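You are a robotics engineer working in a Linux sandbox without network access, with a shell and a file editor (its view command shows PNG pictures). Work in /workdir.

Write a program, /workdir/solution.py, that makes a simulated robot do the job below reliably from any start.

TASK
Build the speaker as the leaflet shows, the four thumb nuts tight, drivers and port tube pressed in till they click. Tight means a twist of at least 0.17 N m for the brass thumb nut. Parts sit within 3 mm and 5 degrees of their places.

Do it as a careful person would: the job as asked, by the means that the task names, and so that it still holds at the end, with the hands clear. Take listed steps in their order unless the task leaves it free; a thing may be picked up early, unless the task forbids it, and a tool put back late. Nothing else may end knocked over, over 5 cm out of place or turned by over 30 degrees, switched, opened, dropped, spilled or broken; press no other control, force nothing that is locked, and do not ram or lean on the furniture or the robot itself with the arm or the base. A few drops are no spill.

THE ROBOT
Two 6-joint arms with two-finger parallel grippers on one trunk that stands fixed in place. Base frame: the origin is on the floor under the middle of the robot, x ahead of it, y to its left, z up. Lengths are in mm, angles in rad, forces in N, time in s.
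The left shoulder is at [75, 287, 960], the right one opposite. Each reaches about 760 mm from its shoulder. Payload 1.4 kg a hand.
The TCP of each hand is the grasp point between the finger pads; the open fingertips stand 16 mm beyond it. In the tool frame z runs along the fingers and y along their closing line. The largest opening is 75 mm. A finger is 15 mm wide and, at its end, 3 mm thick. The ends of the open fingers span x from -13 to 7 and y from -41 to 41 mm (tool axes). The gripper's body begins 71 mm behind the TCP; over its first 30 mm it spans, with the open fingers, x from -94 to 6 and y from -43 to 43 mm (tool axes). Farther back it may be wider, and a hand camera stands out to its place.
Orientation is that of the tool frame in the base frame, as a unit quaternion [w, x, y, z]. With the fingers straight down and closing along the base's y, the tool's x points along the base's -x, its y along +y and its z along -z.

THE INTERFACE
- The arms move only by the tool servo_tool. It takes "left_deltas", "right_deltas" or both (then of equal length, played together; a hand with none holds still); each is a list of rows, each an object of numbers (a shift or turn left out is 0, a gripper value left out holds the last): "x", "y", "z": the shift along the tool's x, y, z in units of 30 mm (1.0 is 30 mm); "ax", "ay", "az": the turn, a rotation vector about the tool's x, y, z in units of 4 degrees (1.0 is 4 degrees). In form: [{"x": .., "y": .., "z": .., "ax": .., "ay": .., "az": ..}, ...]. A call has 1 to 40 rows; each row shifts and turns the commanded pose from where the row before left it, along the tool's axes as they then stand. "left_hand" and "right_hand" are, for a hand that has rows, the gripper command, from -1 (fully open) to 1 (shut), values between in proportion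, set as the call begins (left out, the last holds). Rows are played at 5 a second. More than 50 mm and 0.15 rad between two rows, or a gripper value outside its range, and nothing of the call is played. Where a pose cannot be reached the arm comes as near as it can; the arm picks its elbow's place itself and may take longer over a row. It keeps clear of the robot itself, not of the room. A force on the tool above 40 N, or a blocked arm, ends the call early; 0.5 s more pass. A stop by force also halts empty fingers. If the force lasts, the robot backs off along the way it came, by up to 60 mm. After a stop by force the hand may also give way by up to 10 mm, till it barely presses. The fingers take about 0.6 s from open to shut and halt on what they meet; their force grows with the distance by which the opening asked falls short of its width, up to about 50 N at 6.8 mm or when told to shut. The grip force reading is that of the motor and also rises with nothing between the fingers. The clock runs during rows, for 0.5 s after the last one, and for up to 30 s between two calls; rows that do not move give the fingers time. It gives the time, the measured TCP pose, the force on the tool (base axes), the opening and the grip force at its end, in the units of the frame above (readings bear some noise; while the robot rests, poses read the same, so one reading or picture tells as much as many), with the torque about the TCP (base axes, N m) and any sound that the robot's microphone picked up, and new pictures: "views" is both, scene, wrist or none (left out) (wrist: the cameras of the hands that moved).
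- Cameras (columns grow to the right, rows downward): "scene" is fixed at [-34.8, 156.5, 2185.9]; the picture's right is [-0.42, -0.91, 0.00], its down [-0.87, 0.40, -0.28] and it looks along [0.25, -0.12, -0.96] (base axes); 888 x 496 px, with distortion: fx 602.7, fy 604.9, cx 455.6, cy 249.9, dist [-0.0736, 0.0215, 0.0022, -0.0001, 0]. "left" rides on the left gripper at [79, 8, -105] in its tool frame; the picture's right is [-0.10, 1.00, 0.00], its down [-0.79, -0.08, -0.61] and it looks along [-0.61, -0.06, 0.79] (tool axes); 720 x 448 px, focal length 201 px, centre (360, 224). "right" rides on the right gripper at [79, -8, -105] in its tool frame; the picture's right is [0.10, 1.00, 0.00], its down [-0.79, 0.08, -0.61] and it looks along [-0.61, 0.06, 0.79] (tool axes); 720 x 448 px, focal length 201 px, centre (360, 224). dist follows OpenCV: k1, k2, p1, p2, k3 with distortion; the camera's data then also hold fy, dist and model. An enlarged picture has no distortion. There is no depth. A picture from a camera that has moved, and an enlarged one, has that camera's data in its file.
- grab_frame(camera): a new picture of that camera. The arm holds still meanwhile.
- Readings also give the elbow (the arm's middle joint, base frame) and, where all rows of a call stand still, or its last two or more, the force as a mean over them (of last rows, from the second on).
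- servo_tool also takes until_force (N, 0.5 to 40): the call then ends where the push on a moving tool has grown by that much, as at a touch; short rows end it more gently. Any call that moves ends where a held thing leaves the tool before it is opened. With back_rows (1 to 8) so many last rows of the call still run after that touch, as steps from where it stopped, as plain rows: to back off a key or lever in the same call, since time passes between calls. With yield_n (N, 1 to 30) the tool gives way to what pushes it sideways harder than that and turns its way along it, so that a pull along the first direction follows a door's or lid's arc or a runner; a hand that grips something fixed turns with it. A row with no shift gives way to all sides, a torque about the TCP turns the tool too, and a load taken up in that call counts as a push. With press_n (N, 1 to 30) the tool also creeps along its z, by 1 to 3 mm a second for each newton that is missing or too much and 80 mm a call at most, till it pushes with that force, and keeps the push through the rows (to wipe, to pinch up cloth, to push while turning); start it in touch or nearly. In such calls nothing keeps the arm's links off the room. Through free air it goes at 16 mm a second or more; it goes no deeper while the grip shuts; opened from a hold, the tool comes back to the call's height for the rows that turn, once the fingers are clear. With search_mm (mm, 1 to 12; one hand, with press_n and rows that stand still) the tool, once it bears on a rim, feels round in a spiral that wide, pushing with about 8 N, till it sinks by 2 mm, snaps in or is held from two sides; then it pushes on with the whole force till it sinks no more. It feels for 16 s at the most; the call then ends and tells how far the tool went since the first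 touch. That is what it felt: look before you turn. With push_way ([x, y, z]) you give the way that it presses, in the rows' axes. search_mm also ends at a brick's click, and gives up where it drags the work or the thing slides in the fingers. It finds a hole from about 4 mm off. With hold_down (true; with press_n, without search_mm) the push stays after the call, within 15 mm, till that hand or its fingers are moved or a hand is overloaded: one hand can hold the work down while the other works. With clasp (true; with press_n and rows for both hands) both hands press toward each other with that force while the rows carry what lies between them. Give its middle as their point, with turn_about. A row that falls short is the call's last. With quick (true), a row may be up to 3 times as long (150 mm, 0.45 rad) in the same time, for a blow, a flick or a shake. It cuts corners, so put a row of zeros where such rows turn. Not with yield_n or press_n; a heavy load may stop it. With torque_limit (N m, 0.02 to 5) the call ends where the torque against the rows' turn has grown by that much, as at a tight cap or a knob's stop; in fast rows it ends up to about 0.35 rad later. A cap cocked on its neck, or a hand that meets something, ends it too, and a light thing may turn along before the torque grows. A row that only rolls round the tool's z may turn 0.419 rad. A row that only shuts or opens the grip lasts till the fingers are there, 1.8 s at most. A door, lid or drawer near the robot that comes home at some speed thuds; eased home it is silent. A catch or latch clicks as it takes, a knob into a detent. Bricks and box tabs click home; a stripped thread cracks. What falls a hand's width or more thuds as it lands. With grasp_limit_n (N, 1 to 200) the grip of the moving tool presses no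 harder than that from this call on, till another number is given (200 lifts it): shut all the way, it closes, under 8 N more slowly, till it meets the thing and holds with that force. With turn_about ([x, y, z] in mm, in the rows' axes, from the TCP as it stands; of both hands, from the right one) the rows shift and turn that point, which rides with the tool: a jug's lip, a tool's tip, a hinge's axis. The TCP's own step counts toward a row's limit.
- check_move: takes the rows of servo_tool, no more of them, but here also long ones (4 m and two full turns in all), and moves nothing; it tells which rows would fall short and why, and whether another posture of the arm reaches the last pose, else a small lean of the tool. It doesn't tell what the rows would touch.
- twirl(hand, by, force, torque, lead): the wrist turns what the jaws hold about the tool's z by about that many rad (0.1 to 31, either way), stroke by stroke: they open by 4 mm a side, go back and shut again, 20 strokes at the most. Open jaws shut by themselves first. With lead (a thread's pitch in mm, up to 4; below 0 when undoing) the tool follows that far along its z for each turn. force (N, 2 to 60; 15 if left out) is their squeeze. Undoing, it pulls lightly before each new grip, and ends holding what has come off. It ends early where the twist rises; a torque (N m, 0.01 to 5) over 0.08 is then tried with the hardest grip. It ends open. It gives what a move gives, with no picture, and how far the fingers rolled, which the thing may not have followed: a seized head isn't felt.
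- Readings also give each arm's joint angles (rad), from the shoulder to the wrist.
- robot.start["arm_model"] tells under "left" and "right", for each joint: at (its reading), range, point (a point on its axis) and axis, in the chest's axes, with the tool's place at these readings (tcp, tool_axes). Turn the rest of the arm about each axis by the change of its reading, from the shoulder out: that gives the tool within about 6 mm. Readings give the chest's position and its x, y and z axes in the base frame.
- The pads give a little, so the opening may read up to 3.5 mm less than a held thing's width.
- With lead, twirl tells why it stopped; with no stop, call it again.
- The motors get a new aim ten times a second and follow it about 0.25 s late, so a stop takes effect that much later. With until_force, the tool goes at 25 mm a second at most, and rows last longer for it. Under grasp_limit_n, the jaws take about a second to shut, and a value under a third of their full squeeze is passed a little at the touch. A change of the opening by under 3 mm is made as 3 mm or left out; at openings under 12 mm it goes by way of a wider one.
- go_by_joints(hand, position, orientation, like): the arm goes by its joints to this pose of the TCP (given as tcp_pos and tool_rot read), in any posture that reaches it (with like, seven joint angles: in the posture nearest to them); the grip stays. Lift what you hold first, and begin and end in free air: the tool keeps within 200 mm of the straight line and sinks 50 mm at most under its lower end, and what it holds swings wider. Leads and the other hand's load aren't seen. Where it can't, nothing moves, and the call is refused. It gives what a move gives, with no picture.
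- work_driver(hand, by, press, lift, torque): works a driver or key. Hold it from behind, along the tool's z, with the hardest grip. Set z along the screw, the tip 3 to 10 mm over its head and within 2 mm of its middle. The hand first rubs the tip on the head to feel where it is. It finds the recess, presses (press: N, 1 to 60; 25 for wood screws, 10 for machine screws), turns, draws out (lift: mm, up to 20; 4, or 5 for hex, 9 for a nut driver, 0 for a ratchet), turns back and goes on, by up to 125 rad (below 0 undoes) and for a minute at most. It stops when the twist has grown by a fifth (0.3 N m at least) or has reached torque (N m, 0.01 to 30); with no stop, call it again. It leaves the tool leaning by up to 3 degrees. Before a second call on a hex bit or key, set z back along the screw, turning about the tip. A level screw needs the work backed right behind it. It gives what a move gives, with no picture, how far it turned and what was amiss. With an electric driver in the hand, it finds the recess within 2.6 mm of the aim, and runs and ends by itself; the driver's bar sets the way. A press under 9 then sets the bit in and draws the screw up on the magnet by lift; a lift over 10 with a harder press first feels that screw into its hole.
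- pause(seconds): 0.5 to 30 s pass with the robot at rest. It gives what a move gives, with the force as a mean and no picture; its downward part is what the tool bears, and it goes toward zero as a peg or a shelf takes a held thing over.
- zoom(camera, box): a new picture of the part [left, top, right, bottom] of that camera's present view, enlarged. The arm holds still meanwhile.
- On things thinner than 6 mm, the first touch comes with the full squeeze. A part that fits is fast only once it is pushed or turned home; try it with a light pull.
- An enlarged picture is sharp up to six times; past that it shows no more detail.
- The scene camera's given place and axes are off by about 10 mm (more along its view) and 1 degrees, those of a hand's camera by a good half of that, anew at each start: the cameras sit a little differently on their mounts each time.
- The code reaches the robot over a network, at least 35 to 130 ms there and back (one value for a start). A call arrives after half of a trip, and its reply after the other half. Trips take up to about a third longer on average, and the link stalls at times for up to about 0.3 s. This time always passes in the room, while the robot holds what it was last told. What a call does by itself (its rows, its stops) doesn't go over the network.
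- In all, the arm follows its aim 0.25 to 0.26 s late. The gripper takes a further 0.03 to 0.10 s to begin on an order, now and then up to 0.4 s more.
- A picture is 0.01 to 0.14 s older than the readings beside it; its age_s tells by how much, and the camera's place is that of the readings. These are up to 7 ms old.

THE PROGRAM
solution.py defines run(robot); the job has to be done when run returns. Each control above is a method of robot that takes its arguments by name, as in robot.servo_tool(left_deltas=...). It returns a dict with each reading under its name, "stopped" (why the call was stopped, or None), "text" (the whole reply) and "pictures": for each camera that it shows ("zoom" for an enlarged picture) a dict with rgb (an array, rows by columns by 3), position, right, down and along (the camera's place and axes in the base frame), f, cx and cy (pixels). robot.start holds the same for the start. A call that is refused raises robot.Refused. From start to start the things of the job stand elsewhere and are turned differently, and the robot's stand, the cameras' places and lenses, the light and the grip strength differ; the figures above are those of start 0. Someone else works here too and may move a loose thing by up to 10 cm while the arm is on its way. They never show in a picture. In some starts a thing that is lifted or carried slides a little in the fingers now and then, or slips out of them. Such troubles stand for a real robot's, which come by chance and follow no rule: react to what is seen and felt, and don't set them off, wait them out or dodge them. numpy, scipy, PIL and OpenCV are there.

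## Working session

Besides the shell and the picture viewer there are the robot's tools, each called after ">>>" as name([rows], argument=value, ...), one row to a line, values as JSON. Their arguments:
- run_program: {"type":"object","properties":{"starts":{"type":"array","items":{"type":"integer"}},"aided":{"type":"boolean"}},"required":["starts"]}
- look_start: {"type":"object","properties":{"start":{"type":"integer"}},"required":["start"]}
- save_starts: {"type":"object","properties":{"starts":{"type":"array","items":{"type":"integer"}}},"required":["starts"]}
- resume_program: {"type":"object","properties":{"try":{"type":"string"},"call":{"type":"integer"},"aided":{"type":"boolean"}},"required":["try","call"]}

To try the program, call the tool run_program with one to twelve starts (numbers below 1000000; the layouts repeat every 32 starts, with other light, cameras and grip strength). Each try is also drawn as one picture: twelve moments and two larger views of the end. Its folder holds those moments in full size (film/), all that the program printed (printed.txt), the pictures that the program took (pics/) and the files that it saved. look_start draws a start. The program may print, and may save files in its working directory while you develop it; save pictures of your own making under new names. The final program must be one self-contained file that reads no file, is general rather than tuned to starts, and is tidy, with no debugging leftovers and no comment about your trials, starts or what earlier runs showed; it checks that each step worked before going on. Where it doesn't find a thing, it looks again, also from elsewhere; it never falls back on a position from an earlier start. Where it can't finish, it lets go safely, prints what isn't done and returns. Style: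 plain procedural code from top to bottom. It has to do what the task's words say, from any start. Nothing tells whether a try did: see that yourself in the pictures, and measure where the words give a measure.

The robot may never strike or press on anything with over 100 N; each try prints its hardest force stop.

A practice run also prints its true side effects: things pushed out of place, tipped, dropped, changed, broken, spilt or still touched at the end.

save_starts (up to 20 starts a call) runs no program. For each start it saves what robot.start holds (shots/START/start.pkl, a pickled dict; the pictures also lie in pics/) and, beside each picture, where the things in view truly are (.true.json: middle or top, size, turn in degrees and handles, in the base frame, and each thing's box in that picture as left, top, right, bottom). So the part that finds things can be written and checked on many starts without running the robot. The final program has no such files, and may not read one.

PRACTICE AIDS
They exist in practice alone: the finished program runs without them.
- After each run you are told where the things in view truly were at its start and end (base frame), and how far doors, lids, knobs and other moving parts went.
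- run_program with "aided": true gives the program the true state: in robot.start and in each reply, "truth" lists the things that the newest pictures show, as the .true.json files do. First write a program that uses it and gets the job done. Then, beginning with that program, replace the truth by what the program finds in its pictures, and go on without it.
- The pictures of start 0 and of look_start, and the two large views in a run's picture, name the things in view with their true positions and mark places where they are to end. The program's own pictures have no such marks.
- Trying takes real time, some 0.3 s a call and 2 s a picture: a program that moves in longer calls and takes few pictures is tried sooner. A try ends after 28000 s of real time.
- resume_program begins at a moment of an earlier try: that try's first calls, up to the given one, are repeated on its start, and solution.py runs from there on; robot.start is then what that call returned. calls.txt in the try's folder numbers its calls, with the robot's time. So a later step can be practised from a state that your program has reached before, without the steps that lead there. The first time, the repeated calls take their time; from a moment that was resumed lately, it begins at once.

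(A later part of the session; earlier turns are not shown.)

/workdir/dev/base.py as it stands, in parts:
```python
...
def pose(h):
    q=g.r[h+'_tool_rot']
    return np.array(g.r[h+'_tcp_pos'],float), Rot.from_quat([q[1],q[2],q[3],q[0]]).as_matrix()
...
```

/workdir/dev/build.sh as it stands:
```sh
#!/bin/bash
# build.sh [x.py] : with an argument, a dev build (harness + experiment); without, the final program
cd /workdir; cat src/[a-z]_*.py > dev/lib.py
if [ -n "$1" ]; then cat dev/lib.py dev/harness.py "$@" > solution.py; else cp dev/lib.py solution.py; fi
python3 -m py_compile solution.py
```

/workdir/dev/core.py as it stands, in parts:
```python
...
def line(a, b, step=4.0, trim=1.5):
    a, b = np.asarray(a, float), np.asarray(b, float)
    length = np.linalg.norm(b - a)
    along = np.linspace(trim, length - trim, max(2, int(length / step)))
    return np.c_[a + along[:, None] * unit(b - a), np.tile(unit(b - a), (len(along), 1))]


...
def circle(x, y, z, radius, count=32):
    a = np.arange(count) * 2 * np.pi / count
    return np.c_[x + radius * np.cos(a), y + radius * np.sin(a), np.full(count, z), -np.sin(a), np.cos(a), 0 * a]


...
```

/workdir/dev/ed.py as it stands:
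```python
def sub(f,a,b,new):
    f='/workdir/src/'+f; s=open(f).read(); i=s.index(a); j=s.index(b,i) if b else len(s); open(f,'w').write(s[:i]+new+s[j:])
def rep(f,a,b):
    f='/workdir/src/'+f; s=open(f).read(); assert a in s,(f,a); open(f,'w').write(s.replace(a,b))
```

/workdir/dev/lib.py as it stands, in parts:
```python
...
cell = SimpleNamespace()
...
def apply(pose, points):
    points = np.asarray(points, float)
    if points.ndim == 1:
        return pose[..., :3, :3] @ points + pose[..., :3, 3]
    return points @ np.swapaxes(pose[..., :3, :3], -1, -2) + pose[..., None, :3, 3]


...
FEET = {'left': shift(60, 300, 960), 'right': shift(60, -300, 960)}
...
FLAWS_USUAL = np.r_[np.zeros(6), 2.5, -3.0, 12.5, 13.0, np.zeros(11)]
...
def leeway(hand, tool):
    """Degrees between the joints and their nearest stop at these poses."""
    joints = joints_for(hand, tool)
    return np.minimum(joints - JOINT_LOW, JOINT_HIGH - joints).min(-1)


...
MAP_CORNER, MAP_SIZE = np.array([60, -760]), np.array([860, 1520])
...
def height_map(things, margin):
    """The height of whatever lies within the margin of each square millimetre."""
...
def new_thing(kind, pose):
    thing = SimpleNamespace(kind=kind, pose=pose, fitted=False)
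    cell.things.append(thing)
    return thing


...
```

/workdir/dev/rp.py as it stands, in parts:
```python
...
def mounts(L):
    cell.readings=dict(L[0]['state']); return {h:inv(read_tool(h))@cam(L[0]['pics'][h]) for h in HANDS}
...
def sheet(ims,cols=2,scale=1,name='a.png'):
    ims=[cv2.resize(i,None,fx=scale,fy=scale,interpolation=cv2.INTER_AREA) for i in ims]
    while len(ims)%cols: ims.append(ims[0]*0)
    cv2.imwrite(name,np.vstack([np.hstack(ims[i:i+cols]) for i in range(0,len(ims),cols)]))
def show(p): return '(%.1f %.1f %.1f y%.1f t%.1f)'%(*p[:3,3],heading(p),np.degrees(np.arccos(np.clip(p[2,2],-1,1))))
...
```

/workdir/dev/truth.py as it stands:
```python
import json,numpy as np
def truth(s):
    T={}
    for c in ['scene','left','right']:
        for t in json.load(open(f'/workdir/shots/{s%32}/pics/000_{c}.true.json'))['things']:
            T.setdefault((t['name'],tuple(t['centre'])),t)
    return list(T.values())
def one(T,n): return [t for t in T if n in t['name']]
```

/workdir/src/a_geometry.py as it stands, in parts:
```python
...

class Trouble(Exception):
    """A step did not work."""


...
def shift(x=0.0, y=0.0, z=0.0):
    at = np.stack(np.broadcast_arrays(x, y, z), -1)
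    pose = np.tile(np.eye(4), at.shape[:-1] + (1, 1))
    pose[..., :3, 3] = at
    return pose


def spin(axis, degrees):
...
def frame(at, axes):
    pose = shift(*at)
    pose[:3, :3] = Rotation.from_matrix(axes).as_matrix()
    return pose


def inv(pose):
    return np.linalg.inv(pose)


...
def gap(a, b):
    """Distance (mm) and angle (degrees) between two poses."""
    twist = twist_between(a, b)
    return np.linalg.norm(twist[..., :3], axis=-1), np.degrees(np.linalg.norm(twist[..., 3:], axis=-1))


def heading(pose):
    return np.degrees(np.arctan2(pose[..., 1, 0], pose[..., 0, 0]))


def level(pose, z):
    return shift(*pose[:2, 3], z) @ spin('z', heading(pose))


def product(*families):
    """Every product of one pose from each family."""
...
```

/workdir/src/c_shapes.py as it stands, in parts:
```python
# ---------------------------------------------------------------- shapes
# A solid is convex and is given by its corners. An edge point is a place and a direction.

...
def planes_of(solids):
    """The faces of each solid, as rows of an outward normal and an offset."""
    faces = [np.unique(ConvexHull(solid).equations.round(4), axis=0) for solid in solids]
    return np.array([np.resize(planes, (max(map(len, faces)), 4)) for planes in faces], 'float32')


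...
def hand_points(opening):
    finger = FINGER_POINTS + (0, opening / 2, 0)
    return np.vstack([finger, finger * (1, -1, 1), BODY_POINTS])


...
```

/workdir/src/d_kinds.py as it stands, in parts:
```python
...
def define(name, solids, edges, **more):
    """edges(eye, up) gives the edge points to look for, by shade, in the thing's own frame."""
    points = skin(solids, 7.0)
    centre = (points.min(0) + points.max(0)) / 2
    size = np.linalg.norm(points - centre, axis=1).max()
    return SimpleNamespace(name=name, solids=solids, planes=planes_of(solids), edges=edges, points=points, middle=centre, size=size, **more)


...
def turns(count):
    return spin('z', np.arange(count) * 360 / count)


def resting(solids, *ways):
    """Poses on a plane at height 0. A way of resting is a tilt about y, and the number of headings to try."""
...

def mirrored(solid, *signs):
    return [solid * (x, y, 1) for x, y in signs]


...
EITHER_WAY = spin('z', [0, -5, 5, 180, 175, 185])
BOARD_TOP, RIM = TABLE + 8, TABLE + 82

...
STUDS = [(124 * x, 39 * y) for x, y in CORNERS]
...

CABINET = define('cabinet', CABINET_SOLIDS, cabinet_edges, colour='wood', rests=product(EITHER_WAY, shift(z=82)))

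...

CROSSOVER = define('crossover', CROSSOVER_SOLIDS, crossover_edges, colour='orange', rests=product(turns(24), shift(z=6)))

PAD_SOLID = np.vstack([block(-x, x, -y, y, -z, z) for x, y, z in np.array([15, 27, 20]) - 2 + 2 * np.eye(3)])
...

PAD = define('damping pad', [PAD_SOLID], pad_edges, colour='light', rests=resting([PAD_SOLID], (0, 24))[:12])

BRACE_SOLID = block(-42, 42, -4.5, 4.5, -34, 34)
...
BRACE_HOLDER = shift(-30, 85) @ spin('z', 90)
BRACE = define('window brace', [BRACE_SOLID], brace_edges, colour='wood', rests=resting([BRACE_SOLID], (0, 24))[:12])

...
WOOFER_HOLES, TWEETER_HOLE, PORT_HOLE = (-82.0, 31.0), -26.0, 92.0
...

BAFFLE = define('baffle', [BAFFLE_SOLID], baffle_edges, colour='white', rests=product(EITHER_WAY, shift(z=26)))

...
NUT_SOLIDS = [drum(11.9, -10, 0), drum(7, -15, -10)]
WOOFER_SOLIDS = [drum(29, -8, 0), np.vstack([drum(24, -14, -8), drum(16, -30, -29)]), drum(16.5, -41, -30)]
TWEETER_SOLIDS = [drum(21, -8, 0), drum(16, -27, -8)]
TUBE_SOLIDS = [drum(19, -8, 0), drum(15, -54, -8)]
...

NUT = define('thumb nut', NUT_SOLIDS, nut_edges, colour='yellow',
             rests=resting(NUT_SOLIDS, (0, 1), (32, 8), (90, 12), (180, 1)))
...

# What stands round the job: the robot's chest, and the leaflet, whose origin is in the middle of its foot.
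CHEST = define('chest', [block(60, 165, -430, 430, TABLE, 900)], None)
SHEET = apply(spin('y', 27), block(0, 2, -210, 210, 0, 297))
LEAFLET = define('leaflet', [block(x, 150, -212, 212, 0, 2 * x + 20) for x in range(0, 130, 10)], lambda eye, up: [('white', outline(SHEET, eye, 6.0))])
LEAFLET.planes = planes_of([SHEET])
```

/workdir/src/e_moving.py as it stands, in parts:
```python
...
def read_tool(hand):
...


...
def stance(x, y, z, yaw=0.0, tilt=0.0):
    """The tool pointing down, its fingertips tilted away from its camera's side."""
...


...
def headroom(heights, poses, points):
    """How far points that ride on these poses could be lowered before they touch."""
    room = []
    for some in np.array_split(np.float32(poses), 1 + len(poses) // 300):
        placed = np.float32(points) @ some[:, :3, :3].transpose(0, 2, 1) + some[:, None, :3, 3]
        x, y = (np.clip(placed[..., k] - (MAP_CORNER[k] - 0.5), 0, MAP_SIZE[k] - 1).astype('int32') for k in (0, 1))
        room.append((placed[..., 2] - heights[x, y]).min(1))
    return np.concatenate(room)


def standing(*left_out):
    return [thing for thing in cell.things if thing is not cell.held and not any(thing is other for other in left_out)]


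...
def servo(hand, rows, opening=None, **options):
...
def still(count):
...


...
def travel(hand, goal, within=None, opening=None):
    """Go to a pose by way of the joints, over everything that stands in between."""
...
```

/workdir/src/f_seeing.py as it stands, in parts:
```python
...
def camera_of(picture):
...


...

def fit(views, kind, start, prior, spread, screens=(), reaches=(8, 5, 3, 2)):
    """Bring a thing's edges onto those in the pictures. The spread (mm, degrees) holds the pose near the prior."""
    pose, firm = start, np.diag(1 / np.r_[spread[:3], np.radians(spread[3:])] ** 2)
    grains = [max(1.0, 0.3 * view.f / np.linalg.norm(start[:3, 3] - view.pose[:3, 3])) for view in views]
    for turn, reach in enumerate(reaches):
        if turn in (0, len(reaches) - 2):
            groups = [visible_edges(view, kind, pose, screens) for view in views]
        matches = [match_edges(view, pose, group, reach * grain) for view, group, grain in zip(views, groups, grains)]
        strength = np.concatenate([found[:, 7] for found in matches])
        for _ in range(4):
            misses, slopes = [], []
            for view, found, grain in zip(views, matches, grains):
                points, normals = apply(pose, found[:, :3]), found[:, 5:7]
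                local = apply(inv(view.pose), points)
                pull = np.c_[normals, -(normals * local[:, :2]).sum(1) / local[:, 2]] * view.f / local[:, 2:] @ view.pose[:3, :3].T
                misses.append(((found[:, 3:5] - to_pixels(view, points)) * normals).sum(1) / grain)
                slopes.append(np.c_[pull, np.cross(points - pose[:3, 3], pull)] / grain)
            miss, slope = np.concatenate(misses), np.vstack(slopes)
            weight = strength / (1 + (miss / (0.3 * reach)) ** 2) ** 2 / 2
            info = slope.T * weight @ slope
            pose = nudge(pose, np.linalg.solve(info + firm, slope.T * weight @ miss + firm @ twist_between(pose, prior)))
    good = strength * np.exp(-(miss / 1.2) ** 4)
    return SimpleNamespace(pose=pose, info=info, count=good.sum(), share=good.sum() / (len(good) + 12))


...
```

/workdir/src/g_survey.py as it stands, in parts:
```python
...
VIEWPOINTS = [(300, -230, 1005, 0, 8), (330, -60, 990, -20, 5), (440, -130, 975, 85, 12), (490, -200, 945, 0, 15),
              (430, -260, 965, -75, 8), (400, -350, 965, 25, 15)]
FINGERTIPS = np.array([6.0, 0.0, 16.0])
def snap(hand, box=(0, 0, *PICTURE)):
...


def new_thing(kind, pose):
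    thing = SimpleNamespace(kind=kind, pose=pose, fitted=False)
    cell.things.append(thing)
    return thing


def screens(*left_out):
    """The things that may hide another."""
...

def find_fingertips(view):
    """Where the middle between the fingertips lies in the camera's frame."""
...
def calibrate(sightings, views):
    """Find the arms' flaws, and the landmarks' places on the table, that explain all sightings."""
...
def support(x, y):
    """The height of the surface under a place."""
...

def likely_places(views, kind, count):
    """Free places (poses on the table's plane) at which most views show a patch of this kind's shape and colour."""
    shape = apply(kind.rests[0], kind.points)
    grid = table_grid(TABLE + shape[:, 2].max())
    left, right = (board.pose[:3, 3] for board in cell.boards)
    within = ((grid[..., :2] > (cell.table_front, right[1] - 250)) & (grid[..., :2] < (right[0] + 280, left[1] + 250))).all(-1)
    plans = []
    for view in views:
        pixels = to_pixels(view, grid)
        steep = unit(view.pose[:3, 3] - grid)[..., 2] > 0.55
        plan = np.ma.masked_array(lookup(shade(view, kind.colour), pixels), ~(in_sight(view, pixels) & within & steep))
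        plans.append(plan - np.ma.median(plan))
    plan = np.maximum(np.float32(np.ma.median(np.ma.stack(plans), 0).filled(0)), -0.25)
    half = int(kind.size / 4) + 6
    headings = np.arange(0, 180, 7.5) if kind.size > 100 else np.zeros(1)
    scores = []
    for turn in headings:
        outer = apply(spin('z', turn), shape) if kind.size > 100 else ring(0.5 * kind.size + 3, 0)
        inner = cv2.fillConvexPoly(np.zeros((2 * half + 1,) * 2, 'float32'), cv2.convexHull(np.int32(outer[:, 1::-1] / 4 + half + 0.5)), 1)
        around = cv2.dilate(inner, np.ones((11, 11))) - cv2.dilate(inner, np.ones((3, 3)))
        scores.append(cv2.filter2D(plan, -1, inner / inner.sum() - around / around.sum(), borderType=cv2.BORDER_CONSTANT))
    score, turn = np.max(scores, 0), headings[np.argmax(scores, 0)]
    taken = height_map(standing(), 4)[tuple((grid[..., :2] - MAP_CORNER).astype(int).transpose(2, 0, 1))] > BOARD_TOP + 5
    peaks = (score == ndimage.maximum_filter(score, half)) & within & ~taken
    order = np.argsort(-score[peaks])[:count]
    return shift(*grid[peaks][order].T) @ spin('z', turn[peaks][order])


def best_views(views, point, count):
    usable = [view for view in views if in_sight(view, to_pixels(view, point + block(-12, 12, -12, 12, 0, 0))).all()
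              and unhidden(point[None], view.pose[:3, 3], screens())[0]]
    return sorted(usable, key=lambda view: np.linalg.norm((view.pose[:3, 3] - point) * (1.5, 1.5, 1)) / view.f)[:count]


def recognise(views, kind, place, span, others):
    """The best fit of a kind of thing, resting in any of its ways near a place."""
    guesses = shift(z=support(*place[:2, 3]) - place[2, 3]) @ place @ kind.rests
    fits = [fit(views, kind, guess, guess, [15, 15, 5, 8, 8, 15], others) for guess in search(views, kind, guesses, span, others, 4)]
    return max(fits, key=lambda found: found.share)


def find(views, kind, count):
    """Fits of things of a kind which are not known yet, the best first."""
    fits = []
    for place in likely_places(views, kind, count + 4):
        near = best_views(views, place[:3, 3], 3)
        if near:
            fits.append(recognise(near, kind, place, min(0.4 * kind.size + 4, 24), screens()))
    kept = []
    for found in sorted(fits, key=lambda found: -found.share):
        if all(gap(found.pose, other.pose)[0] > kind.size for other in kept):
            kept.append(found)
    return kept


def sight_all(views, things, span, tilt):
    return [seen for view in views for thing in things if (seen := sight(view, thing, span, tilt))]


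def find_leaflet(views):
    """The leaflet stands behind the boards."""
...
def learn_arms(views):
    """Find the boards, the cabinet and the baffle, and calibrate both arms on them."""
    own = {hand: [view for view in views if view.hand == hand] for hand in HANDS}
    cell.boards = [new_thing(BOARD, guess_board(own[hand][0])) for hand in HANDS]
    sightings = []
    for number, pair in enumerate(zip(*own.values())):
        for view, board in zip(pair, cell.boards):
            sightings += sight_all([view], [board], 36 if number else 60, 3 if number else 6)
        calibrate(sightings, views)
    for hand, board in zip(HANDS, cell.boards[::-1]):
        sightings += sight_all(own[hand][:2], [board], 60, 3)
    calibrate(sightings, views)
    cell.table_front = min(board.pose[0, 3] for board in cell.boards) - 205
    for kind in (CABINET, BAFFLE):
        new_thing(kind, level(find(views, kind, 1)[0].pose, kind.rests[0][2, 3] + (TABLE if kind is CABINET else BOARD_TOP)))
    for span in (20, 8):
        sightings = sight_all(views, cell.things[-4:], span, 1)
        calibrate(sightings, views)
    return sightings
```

```bash
cd /workdir/dev && cat >> truth.py <<'E'
def world(s):
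    """cell.things from truth"""
    import lib as L
    T=truth(s); L.cell.things=[]; L.cell.held=None; sh,sp=L.shift,L.spin
    bl=one(T,'cabinet parts')[0]; br=one(T,'driver parts')
    br=br[0] if br else dict(centre=[bl['centre'][0],np.mean([t['centre'][1] for n in ('woofer','nut','tweeter','tube') for t in one(T,n)])-30],yaw=-90)
    L.cell.boards=[L.new_thing(L.BOARD,sh(*b['centre'][:2],748)@sp('z',b['yaw']+90)) for b in (bl,br)]
    L.cell.table_front=min(b.pose[0,3] for b in L.cell.boards)-205
    for k,n in ((L.CABINET,'speaker cabinet'),(L.BAFFLE,'baffle'),(L.BRACE,'brace'),(L.CROSSOVER,'crossover'),(L.PAD,'pad'),(L.WOOFER,'woofer'),(L.TWEETER,'tweeter'),(L.TUBE,'tube'),(L.NUT,'nut')):
        for t in one(T,n):
            tilt=t['tilt'] if k in (L.TUBE,L.NUT) else 0
            L.new_thing(k,sh(*t['centre'])@sp('z',t['yaw'])@sp('y',tilt)@sh(*-k.middle))
    L.cell.cabinet=L.cell.things[2]
    L.new_thing(L.CHEST,np.eye(4))
E
cat > t.py <<'E'
from rp import *
from truth import *
ims=[]
for s in range(32):
    world(s); H=height_map(cell.things,0); im=cv2.cvtColor(np.uint8(np.clip((H>741)*60+(H-740)*1.8,0,255)),cv2.COLOR_GRAY2BGR)
    for y in (300,-300): cv2.circle(im,(760+y,0),459,(0,160,255),3)
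    cv2.line(im,(0,int(cell.table_front-60)),(1520,int(cell.table_front-60)),(255,0,0),3)
    q=apply(cell.cabinet.pose,np.array([-150,0,0]))[:2]-MAP_CORNER; cv2.circle(im,(int(q[1]),int(q[0])),14,(0,0,255),-1)
    im=np.ascontiguousarray(im[60:720,160:1360][::-1,::-1]); cv2.putText(im,str(s),(10,70),0,2.6,(0,255,0),6); im[:3]=255; im[:,:3]=255; ims.append(im)
sheet(ims,4,0.31)
E
python3 t.py
```

```text
(no output)
```

View /workdir/dev/a.png

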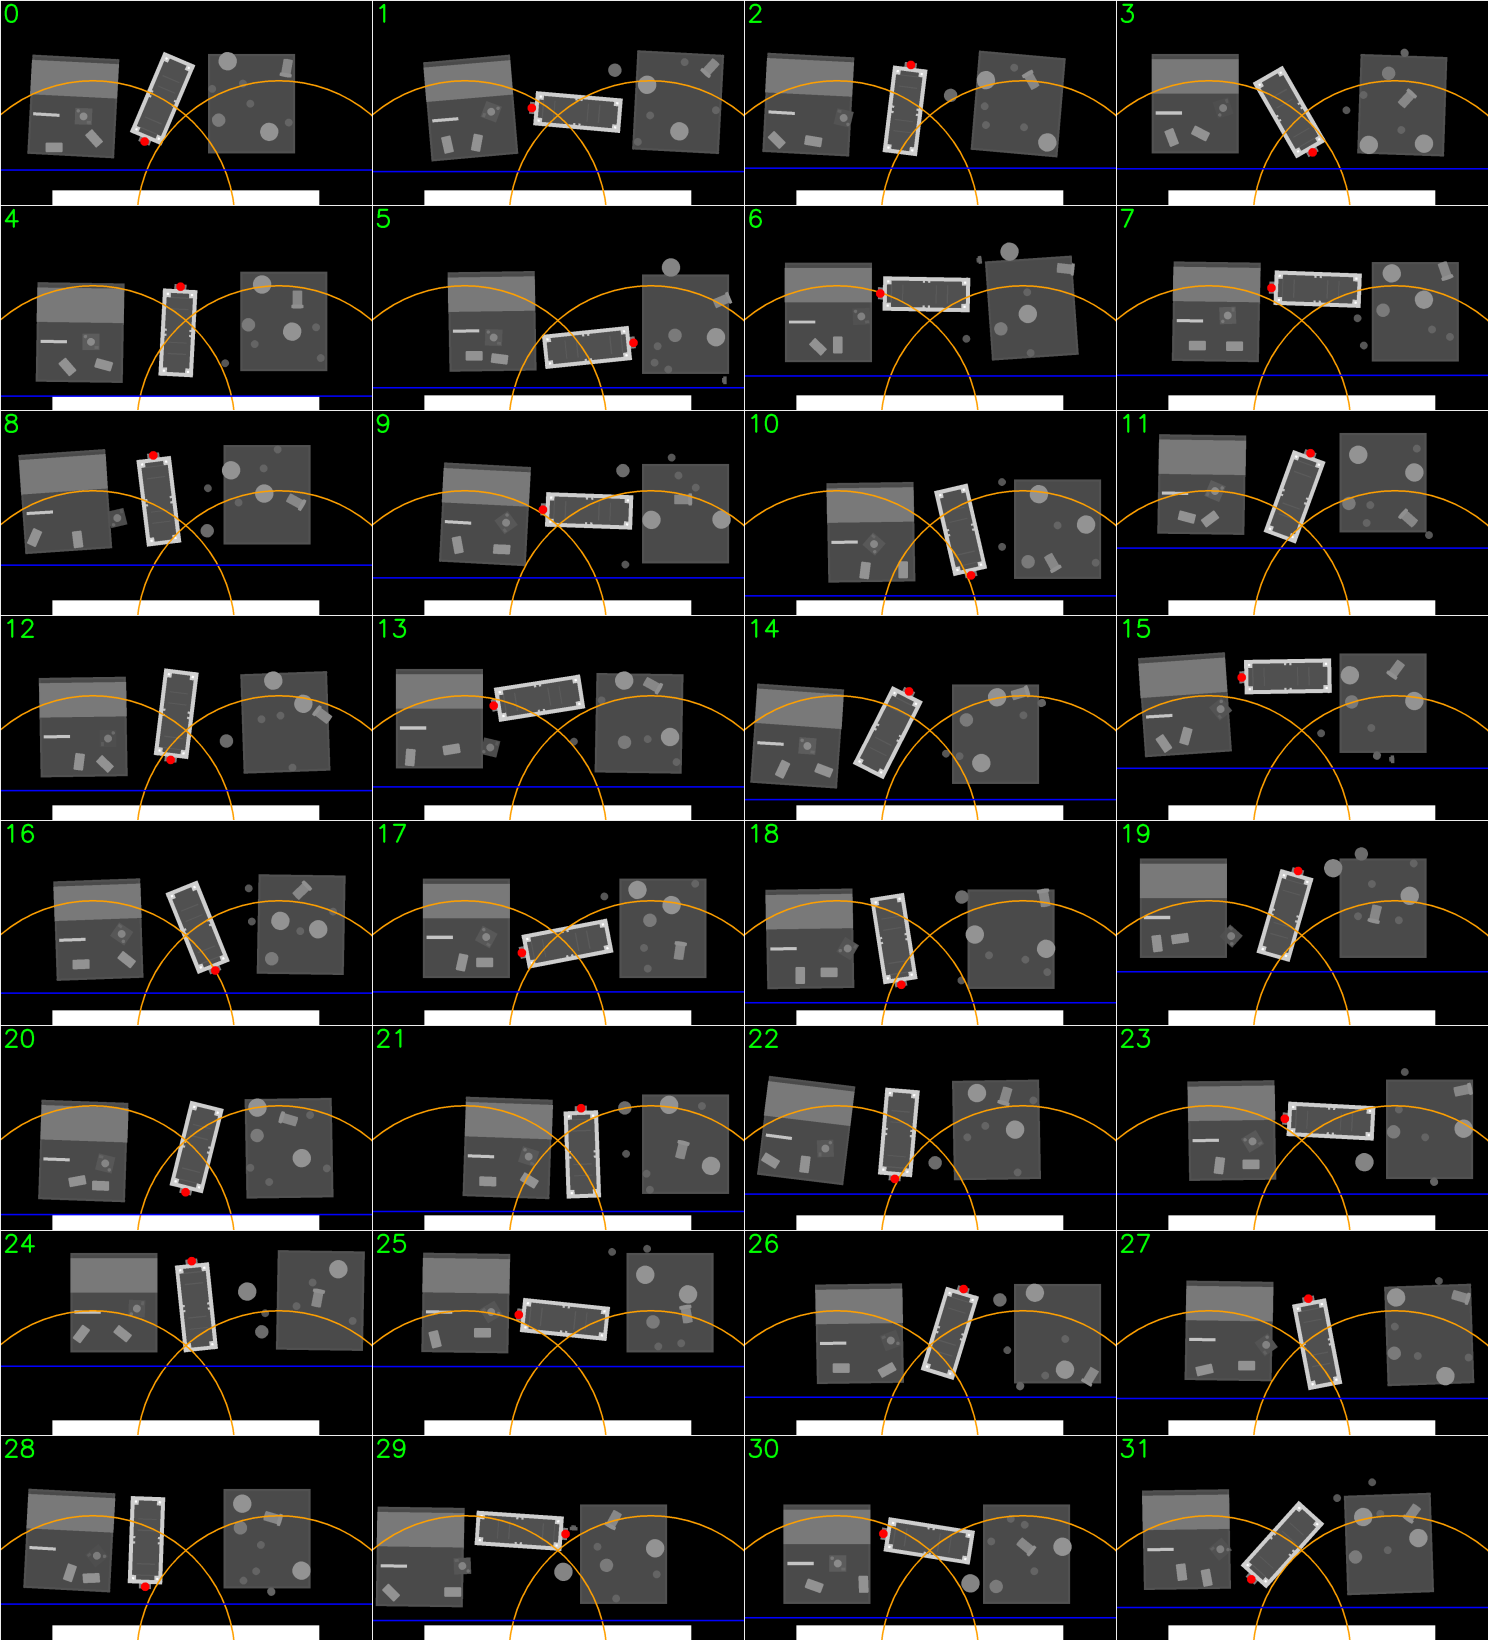

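```bash
cd /workdir/dev && cat > t.py <<'E'
from ed import *
# ---- kinds: grips, symmetry, stages
rep('d_kinds.py','''def mirrored(solid''','''def pinches(span, depth, lines, leans=np.arange(-21, 43, 7)):
    """Grips that close to a span along the y of each line, with the fingertips that deep past it."""
    return span, product(lines, spin('y', 180 - leans), shift(z=depth - 16))


def mirrored(solid''')
rep('d_kinds.py','''BOARD_TOP, RIM =''','''UNIQUE, BOX, ROUND, ALL_ROUND = turns(1), product(turns(2), spin('x', [0, 180])), turns(24), np.arange(-180, 180, 7.5)
BOARD_TOP, RIM =''')
rep('d_kinds.py',"cabinet_edges, colour='wood', rests=product(EITHER_WAY, shift(z=82)))","""cabinet_edges, colour='wood', rests=product(EITHER_WAY, shift(z=82)), symmetry=UNIQUE,
                 grips=[pinches(18, 14, product(turns(2), shift(y=46, z=-14), turns(2), shift(4)))], stages=product(turns(24), shift(z=82)))""")
rep('d_kinds.py',"colour='orange', rests=product(turns(24), shift(z=6)))","""colour='orange', rests=product(turns(24), shift(z=6)), symmetry=UNIQUE,
                   grips=[pinches(24, 4, product(shift(z=17), turns(2), spin('z', np.arange(-90, 11, 10))))], stages=product(turns(12), shift(z=6)))""")
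rep('d_kinds.py',"colour='light', rests=resting([PAD_SOLID], (0, 24))[:12])","""colour='light', rests=resting([PAD_SOLID], (0, 24))[:12], symmetry=BOX,
             grips=[pinches(30, 4, product(shift(0, [-10, 0, 10], 8), spin('z', 90))), pinches(54, -4, UNIQUE, ALL_ROUND)],
             stages=resting([PAD_SOLID], (0, 12))[:6])""")
rep('d_kinds.py',"colour='wood', rests=resting([BRACE_SOLID], (0, 24))[:12])","""colour='wood', rests=resting([BRACE_SOLID], (0, 24))[:12], symmetry=BOX,
               grips=[pinches(9, 7, shift(3, 0, 26))], stages=resting([BRACE_SOLID], (0, 12))[:6])""")
rep('d_kinds.py',"colour='white', rests=product(EITHER_WAY, shift(z=26)))","""colour='white', rests=product(EITHER_WAY, shift(z=26)), symmetry=UNIQUE,
                grips=[pinches(17, 4, product(shift(-1.5, 0, -6.5), spin('z', [90, -90])))], stages=product(turns(24), shift(z=12)))""")
sub('d_kinds.py',"NUT = define(","\n# What stands round",'''def round_kind(name, solids, edges, colour, depth, rests, stages):
    """A round part is held by its widest ring, that far below its top face."""
    grips = [pinches(2 * solids[0][:, 0].max(), 4, shift(z=-depth), ALL_ROUND)]
    return define(name, solids, edges, colour=colour, rests=resting(solids, *rests), symmetry=ROUND, grips=grips, stages=resting(solids, *stages))


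NUT = round_kind('thumb nut', NUT_SOLIDS, nut_edges, 'yellow', 5, [(0, 1), (32, 8), (90, 12), (180, 1)], [(0, 1)])
WOOFER = round_kind('woofer', WOOFER_SOLIDS, woofer_edges, 'yellow', 3, [(0, 1)], [(0, 1)])
TWEETER = round_kind('tweeter', TWEETER_SOLIDS, tweeter_edges, 'dark', 3, [(0, 1)], [(0, 1)])
TUBE = round_kind('port tube', TUBE_SOLIDS, tube_edges, 'red', 4, [(85, 24), (0, 1)], [(0, 1), (85, 12)])
''')
rep('f_seeing.py','''def fit(views, kind, start, prior, spread, screens=(), reaches=(8, 5, 3, 2)):
    """Bring a thing's edges onto those in the pictures. The spread (mm, degrees) holds the pose near the prior."""
    pose, firm = start, np.diag(1 / np.r_[spread[:3], np.radians(spread[3:])] ** 2)
''','''def fit(views, kind, start, prior, spread, screens=(), reaches=(8, 5, 3, 2), axes=np.eye(3)):
    """Bring a thing's edges onto those in the pictures. The spread (mm, degrees, along the axes) holds the pose near the prior."""
    pose, root = start, np.kron(np.eye(2), axes) / np.r_[spread[:3], np.radians(spread[3:])]
    firm = root @ root.T
''')
# ---- survey
rep('g_survey.py','''    left, right = (board.pose[:3, 3] for board in cell.boards)
    within = ((grid[..., :2] > (cell.table_front, right[1] - 250)) & (grid[..., :2] < (right[0] + 280, left[1] + 250))).all(-1)
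''','''    left, right = (board.pose[:3, 3] for board in cell.boards)
    within = ((grid[..., :2] > (cell.table_front + 10, right[1] - 250)) & (grid[..., :2] < (right[0] + 280, left[1] + 250))).all(-1)
''')
rep('g_survey.py','''def likely_places(views, kind, count):
    """Free places (poses on the table's plane) at which most views show a patch of this kind's shape and colour."""''','''def likely_places(views, kind, near, radius):
    """Free places at which most views show a patch of this kind's shape and colour, the likeliest first."""''')
rep('g_survey.py','''    order = np.argsort(-score[peaks])[:count]''','''    peaks &= np.linalg.norm(grid[..., :2] - near[:2], axis=-1) < radius
    order = np.argsort(-score[peaks])[:12]''')
sub('g_survey.py','def find(views','def sight_all','''def find(views, kind, near, radius):
    """The pose of a thing of this kind that is not known yet, or None."""
    best = None
    for place in likely_places(views, kind, near, radius):
        close = best_views(views, place[:3, 3], 3)
        found = close and recognise(close, kind, place, min(0.4 * kind.size + 4, 24), screens())
        if found and found.share > (best.share if best else 0.58):
            best = found
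            if found.share > 0.7:
                break
    return best and best.pose


''')
sub('g_survey.py',"    for kind in (CABINET, BAFFLE):",None,'''    left, right = (board.pose[:3, 3] for board in cell.boards)
    for kind, near, z in ((CABINET, (left + right) / 2, RIM), (BAFFLE, left, BOARD_TOP + 26)):
        pose = find(views, kind, near, 260)
        if pose is None:
            raise Trouble(f'the {kind.name} was not found')
        new_thing(kind, level(pose, z))
    for span in (20, 8):
        sightings = sight_all(views, cell.things[-4:], span, 1)
        calibrate(sightings, views)
    cell.cabinet = cell.things[-2]
    return sightings


def look_round(hand):
    """Find the hand's fingertips, then take wide pictures of the table."""
    side = -np.sign(FEET[hand][1, 3])
    views = []
    for x, y, z, yaw, tilt in VIEWPOINTS:
        travel(hand, stance(x, side * y, z, side * yaw, tilt))
        if hand not in cell.fingertips:
            cell.fingertips[hand], _ = find_fingertips(snap(hand, (270, 160, 450, 272)))
            cell.flaws[hand][15:18] = FINGERTIPS - apply(cell.mounts[hand], cell.fingertips[hand])
            servo(hand, still(3), 0)
        views.append(snap(hand))
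    return views


def find_parts(views):
    new_thing(LEAFLET, find_leaflet(views).pose)
    left, right = (board.pose[:3, 3] for board in cell.boards)
    holder = cell.boards[0].pose @ BRACE_HOLDER
    found = recognise(best_views(views, holder[:3, 3], 3), BRACE, holder, 15, screens())
    if found.share > 0.55:
        new_thing(BRACE, found.pose)
    for kind, near in [(CROSSOVER, left)] + [(PAD, left)] * 2 + [(WOOFER, right)] * 2 + [(TUBE, right), (TWEETER, right)] + [(NUT, right)] * 4:
        pose = find(views, kind, near, 340)
        if pose is not None:
            new_thing(kind, pose)


def survey(robot):
    cell.robot, cell.readings = robot, dict(robot.start)
    cell.lenses = {hand: robot.start['pictures'][hand] for hand in HANDS}
    cell.mounts = {hand: inv(read_tool(hand)) @ camera_of(cell.lenses[hand]) for hand in HANDS}
    cell.flaws = {hand: FLAWS_USUAL.copy() for hand in HANDS}
    cell.things, cell.fingertips, cell.held, cell.active = [], {}, None, 'right'
    new_thing(CHEST, np.eye(4))
    views = look_round('left') + look_round('right')
    learn_arms(views)
    find_parts(views)


''')
E
python3 t.py; cat > ../src/h_planning.py <<'E'
# ---------------------------------------------------------------- planning

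HOVER = 50.0
GAPE = 14.0
DETOUR = 0.45


def clearance_maps(*left_out):
    return [(worth, height_map(standing(*left_out), margin)) for worth, margin in ((0.4, 1), (0.75, 4), (1.0, 8))]


def comfort(hand, tools, opening=None, maps=()):
    """From 1 down to 0: how well the hand can come straight down to these poses."""
    merit = np.zeros(len(tools))
    which = np.flatnonzero((tools[:, 2, 2] < -0.62) & (np.abs(tools[:, 2, 1]) < 0.36))
    joints = np.minimum(leeway(hand, tools[which]), leeway(hand, shift(z=HOVER) @ tools[which]))
    which, joints = which[joints > 0], joints[joints > 0]
    clear = which
    merit[which] = 0.0 if maps else 1.0
    for worth, heights in maps:
        clear = clear[headroom(heights, tools[clear], hand_points(opening)) > 0.5]
        merit[clear] = worth
    tilt = np.degrees(np.arccos(np.clip(-tools[which, 2, 2], -1, 1)))
    merit[which] *= (1 - np.exp(-joints / 7)) * (1 - np.maximum(tilt - 8, 0) / 100 - np.abs(tools[which, 2, 1]))
    return merit


def holds(kind):
    """Every way to hold a kind of thing: the hand, the span and the tool's pose in the thing's frame."""
    return [(hand, span, grasp) for hand in HANDS for span, grasps in kind.grips for grasp in grasps]


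def comforts(kind, poses, gape, maps=()):
    """The comfort of each hold (last axis) on a thing at these poses (first axis) in each of its symmetries."""
    shape = len(poses), len(kind.symmetry), -1
    return np.concatenate([comfort(hand, product(poses, kind.symmetry, grasps), span + gape, maps).reshape(shape)
                           for hand in HANDS for span, grasps in kind.grips], -1)


def free_poses(thing, step, margin):
    """Poses in which a thing can be set down between the boards or on the right one."""
    left, right = (board.pose[:3, 3] for board in cell.boards)
    spots = [shift(x, y, support(x, y)) for x in np.arange(cell.table_front + 45, right[0] + 120, step)
             for y in np.arange(right[1] - 100, left[1] - 160, step)]
    poses = product(spots, thing.kind.stages)
    corners = apply(poses, np.vstack(thing.kind.solids)[::3])
    on_table = corners[..., 0].min(1) > cell.table_front + 12
    poses = poses[on_table]
    return poses[headroom(height_map(standing(thing), margin), poses, thing.kind.points) > -2]


def plan_move(thing, goals, worth=1.0):
    """The first move on a thing's best way to one of the goals, with stops on the table to change the hold."""
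    kind, maps = thing.kind, clearance_maps(thing)
    take = comforts(kind, thing.pose[None], GAPE, maps)[0]
    put = comforts(kind, goals, 5, maps) * np.reshape(worth, (-1, 1, 1))
    places, last = goals, len(goals)
    if (take.max(0) * put.max((0, 1))).max() < DETOUR * 0.7:
        stops = free_poses(thing, 45, 12)
        stops = stops[::1 + len(stops) // 250]
        there = comforts(kind, stops, GAPE, maps)
        onward = put.max((0, 1))
        for _ in range(3):
            via = there * DETOUR * (there * onward).max((1, 2), keepdims=True, initial=0)
            onward = np.maximum(onward, via.max((0, 1), initial=0))
        places, put = np.vstack([goals, stops]), np.vstack([put, via])
    merit = take.max(0) * put
    place, turn, hold = np.unravel_index(merit.argmax(), merit.shape)
    hand, span, grasp = holds(kind)[hold]
    return SimpleNamespace(hand=hand, span=span, grasp=grasp, relabel=kind.symmetry[take[:, hold].argmax()], merit=merit.max(),
                           goal=places[place] @ kind.symmetry[turn], final=place < last)


def plan_cabinet():
    """The cabinet's next move to where all of the job is in good reach, or None if it may stay."""
    cabinet = cell.cabinet
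    places = np.vstack([cabinet.pose[None], free_poses(cabinet, 15, 7)])
    studs = apply(places, np.c_[STUDS, np.zeros(4)])
    far = np.min([np.linalg.norm((studs - foot[:3, 3])[..., :2], axis=-1) for foot in FEET.values()], 0).max(1)
    worth = np.clip((600 - far) / 170, 0, 1)
    for thing in cell.things:
        if thing.kind in (BAFFLE, BRACE):
            take = comforts(thing.kind, thing.pose[None], GAPE).max(1)
            worth *= (take * comforts(thing.kind, places @ PLACES[thing.kind.name][0], GAPE).max(1)).max(1) / max(take.max(), 0.01)
    if worth[0] > 0.6 * worth.max():
        return None
    best = np.argsort(-worth)[:200]
    return plan_move(cabinet, places[best], worth[best] ** 2)


E
cat >> ../src/d_kinds.py <<'E'
# Where the parts belong, in the cabinet's frame.
PLACES = {CROSSOVER.name: [shift(-44, 0, -64)], PAD.name: [shift(x, 0, -50) for x in (-95, 50)], BRACE.name: [shift(z=-36) @ spin('z', 90)],
          BAFFLE.name: [shift(z=12)], NUT.name: [shift(x, y, 27) for x, y in STUDS], WOOFER.name: [shift(x, 0, 20) for x in WOOFER_HOLES],
          TWEETER.name: [shift(TWEETER_HOLE, 0, 20)], TUBE.name: [shift(PORT_HOLE, 0, 20)]}


E
python3 - <<'E'
from ed import *
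rep('d_kinds.py','LEAFLET.planes = planes_of([SHEET])\n\n\n','LEAFLET.planes = planes_of([SHEET])\n\n')
rep('c_shapes.py','# A solid is convex','# A solid is convex') 
rep('d_kinds.py','return SimpleNamespace(name=name, solids','return Record(name=name, solids')
rep('g_survey.py','thing = SimpleNamespace(kind=kind, pose=pose, fitted=False)','thing = Record(kind=kind, pose=pose, fitted=False)')
rep('a_geometry.py','''class Trouble(''','''class Record(SimpleNamespace):
    """Named values; a record is equal only to itself."""
    __eq__, __ne__, __hash__ = object.__eq__, object.__ne__, object.__hash__


class Trouble(''')
rep('e_moving.py','not any(thing is other for other in left_out)','thing not in left_out')
rep('e_moving.py','    room = []\n','    room = []\n')
for f in ('d_kinds.py','h_planning.py'):
    import re
    p='/workdir/src/'+f; s=open(p).read()
    s=re.sub(r'\b(CROSSOVER|PAD|BRACE|BAFFLE|NUT|WOOFER|TWEETER|TUBE)\.name:',r'\1:',s).replace('PLACES[thing.kind.name]','PLACES[thing.kind]'); open(p,'w').write(s)
E
./build.sh; cat > t.py <<'E'
from rp import *
from truth import *
import time,sys
cell.flaws={h:FLAWS_USUAL.copy() for h in HANDS}
def tl(p): return np.degrees(np.arccos(np.clip(-p[2,2],-1,1)))
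for s in map(int,sys.argv[1:]):
    world(s); t0=time.time(); out='%2d '%s; cab=cell.cabinet
    for k in range(4):
        p=plan_cabinet()
        if p is None: break
        out+='[%s%d %.2f>(%d %d %d)]'%(p.hand[0],tl(cab.pose@p.grasp),p.merit,*p.goal[:2,3],heading(p.goal))
        if p.merit<=0: break
        cab.pose=p.goal
    for kind,places in PLACES.items():
        out+=' '+kind.name.split()[-1][:2].upper()
        for pl in places:
            t=min((t for t in cell.things if t.kind is kind and not t.fitted),key=lambda t:gap(t.pose,cab.pose@pl)[0])
            for k in range(4):
                p=plan_move(t,(cab.pose@pl)[None]); t.pose=p.goal
                out+=('%s%d'%(p.hand[0],tl(p.goal@p.grasp)) if p.merit>0 else '!!!!')+('(%d)'%(p.merit*10) if p.final else '>')
                if p.final or p.merit<=0: break
            t.fitted=True; t.pose=cab.pose@pl
    print(out,'%ds'%(time.time()-t0),flush=True)
E
cp t.py plansim.py; python3 plansim.py 0 17 24
```

```text
 0 [l7 0.89>(306 78 -90)] CRl7(9) PA!!!!(0)l7(9) BRl7(9) BAl7(9) NUr7(9)r29(5)r7(9)r37(4) WOr29>l0(9)r0(9) TWr0(4) TU!!!!(0) 5s
17  CRl14(8) PA!!!!(0)l14(7) BRl7(9) BAl7(8) NUr7(8)r7(9)r7(9)r22(4) WOr0(7)r0(9) TWr0(9) TU!!!!(0) 2s
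24 [r21 0.08>(415 -69 -90)] CRl14(8) PA!!!!(0)l34(4) BRl21(5) BAl34(5) NUr7(9)r7(8)r29(4)r29(5) WOr22>r0(8)r45>r0(9) TWr0(8) TU!!!!(0) 5s
```

```bash
cd /workdir/dev && python3 - <<'E'
from ed import *
rep('d_kinds.py',"grips=[pinches(30, 4, product(shift(0, [-10, 0, 10], 8), spin('z', 90))), pinches(54, -4, UNIQUE, ALL_ROUND)],","grips=[pinches(30, 4, shift(z=13) @ spin('z', 90)), pinches(54, 4, shift(z=14)), pinches(54, -2, UNIQUE, ALL_ROUND)],")
rep('h_planning.py',"comforts(kind, goals, 5, maps)","comforts(kind, goals, 4, maps)")
rep('../dev/plansim.py',"p=plan_move(t,(cab.pose@pl)[None])","p=plan_move(t,(shift(z=6*(kind in (WOOFER,TWEETER,TUBE)))@cab.pose@pl)[None])")
E
./build.sh; python3 plansim.py 0 17 24 11 5 29; cat > t.py <<'E'
from rp import *
from truth import *
cell.flaws={h:FLAWS_USUAL.copy() for h in HANDS}
world(24); cab=cell.cabinet; print(show(cab.pose),cell.table_front)
print(comforts(CABINET,cab.pose[None],GAPE,clearance_maps(cab))[0,0].reshape(2,4,-1))
print(comforts(CABINET,(shift(415,-69,822)@spin('z',-90))[None],GAPE,clearance_maps(cab))[0,0].reshape(2,4,-1))
E
python3 t.py
```

```text
 0 [l7 0.89>(306 78 -90)] CRl7(9) PA!!!!(0)l7(9) BRl7(9) BAl7(9) NUr7(9)r29(5)r7(9)r37(4) WOr29(5)r7(9) TWr15(8) TUr44>r7(9) 4s
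17  CRl14(8) PAl21(3)l21(6) BRl7(9) BAl7(8) NUr7(8)r7(9)r7(9)r22(4) WOr7(7)r7(9) TWr7(9) TUr4>r45(4) 2s
24 [r21 0.08>(415 -69 -90)] CRl14(8) PAl21(3)l34(4) BRl21(5) BAl34(5) NUr7(9)r7(8)r29(4)r29(5) WOr22(6)r45(3) TWr7(9) TUr19>r45(4) 3s
11 [r27 0.31>(409 28 -90)] CRl21(7) PAl21(3)l7(8) BRl7(9) BAl27(5) NUr7(9)r29(5)r7(9)r37(2) WOr37(4)r22(7) TWr22(6) TUr2>r45(4) 3s
 5 [r7 0.66>(295 -92 105)] CRl14(5) PAr21(2)l7(8) BRl6(9) BAl7(8) NUr7(9)r7(9)r7(9)!!!!(0) WOr14(7)r7(9) TWr7(9) TUr19>r45(4) 6s
29 [l7 0.97>(331 138 -135)] CRl7(7) PAl21(2)l7(9) BRl7(9) BAl7(9) NUr7(9)!!!!(0)r7(9)r45(3) WOl7(9)r7(8) TWl22(6) TUr44>l7(9) 5s
(530.0 -33.8 821.5 y-174.0 t0.0) 340.0
[[[0.   0.   0.   0.   0.   0.   0.   0.   0.   0.  ]
  [0.   0.   0.   0.   0.   0.   0.   0.   0.   0.  ]
  [0.   0.   0.   0.   0.   0.   0.   0.58 0.7  0.65]
  [0.   0.   0.   0.   0.   0.   0.   0.   0.   0.  ]]

 [[0.   0.   0.   0.   0.   0.   0.   0.   0.   0.  ]
  [0.   0.   0.   0.   0.   0.   0.73 0.79 0.73 0.66]
  [0.   0.   0.   0.   0.   0.   0.   0.4  0.7  0.66]
  [0.   0.   0.   0.   0.   0.   0.   0.   0.   0.  ]]]
[[[0.   0.   0.   0.   0.   0.   0.   0.36 0.67 0.65]
  [0.   0.   0.   0.   0.   0.   0.   0.   0.   0.  ]
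  [0.   0.   0.   0.   0.   0.   0.   0.   0.   0.  ]
  [0.   0.   0.   0.   0.44 0.88 0.86 0.8  0.73 0.66]]

 [[0.65 0.63 0.56 0.39 0.12 0.   0.   0.   0.   0.  ]
  [0.   0.   0.   0.75 0.93 0.92 0.86 0.8  0.73 0.66]
  [0.55 0.82 0.96 0.98 0.99 0.94 0.87 0.8  0.73 0.66]
  [0.41 0.28 0.01 0.   0.   0.   0.   0.   0.   0.  ]]]
```

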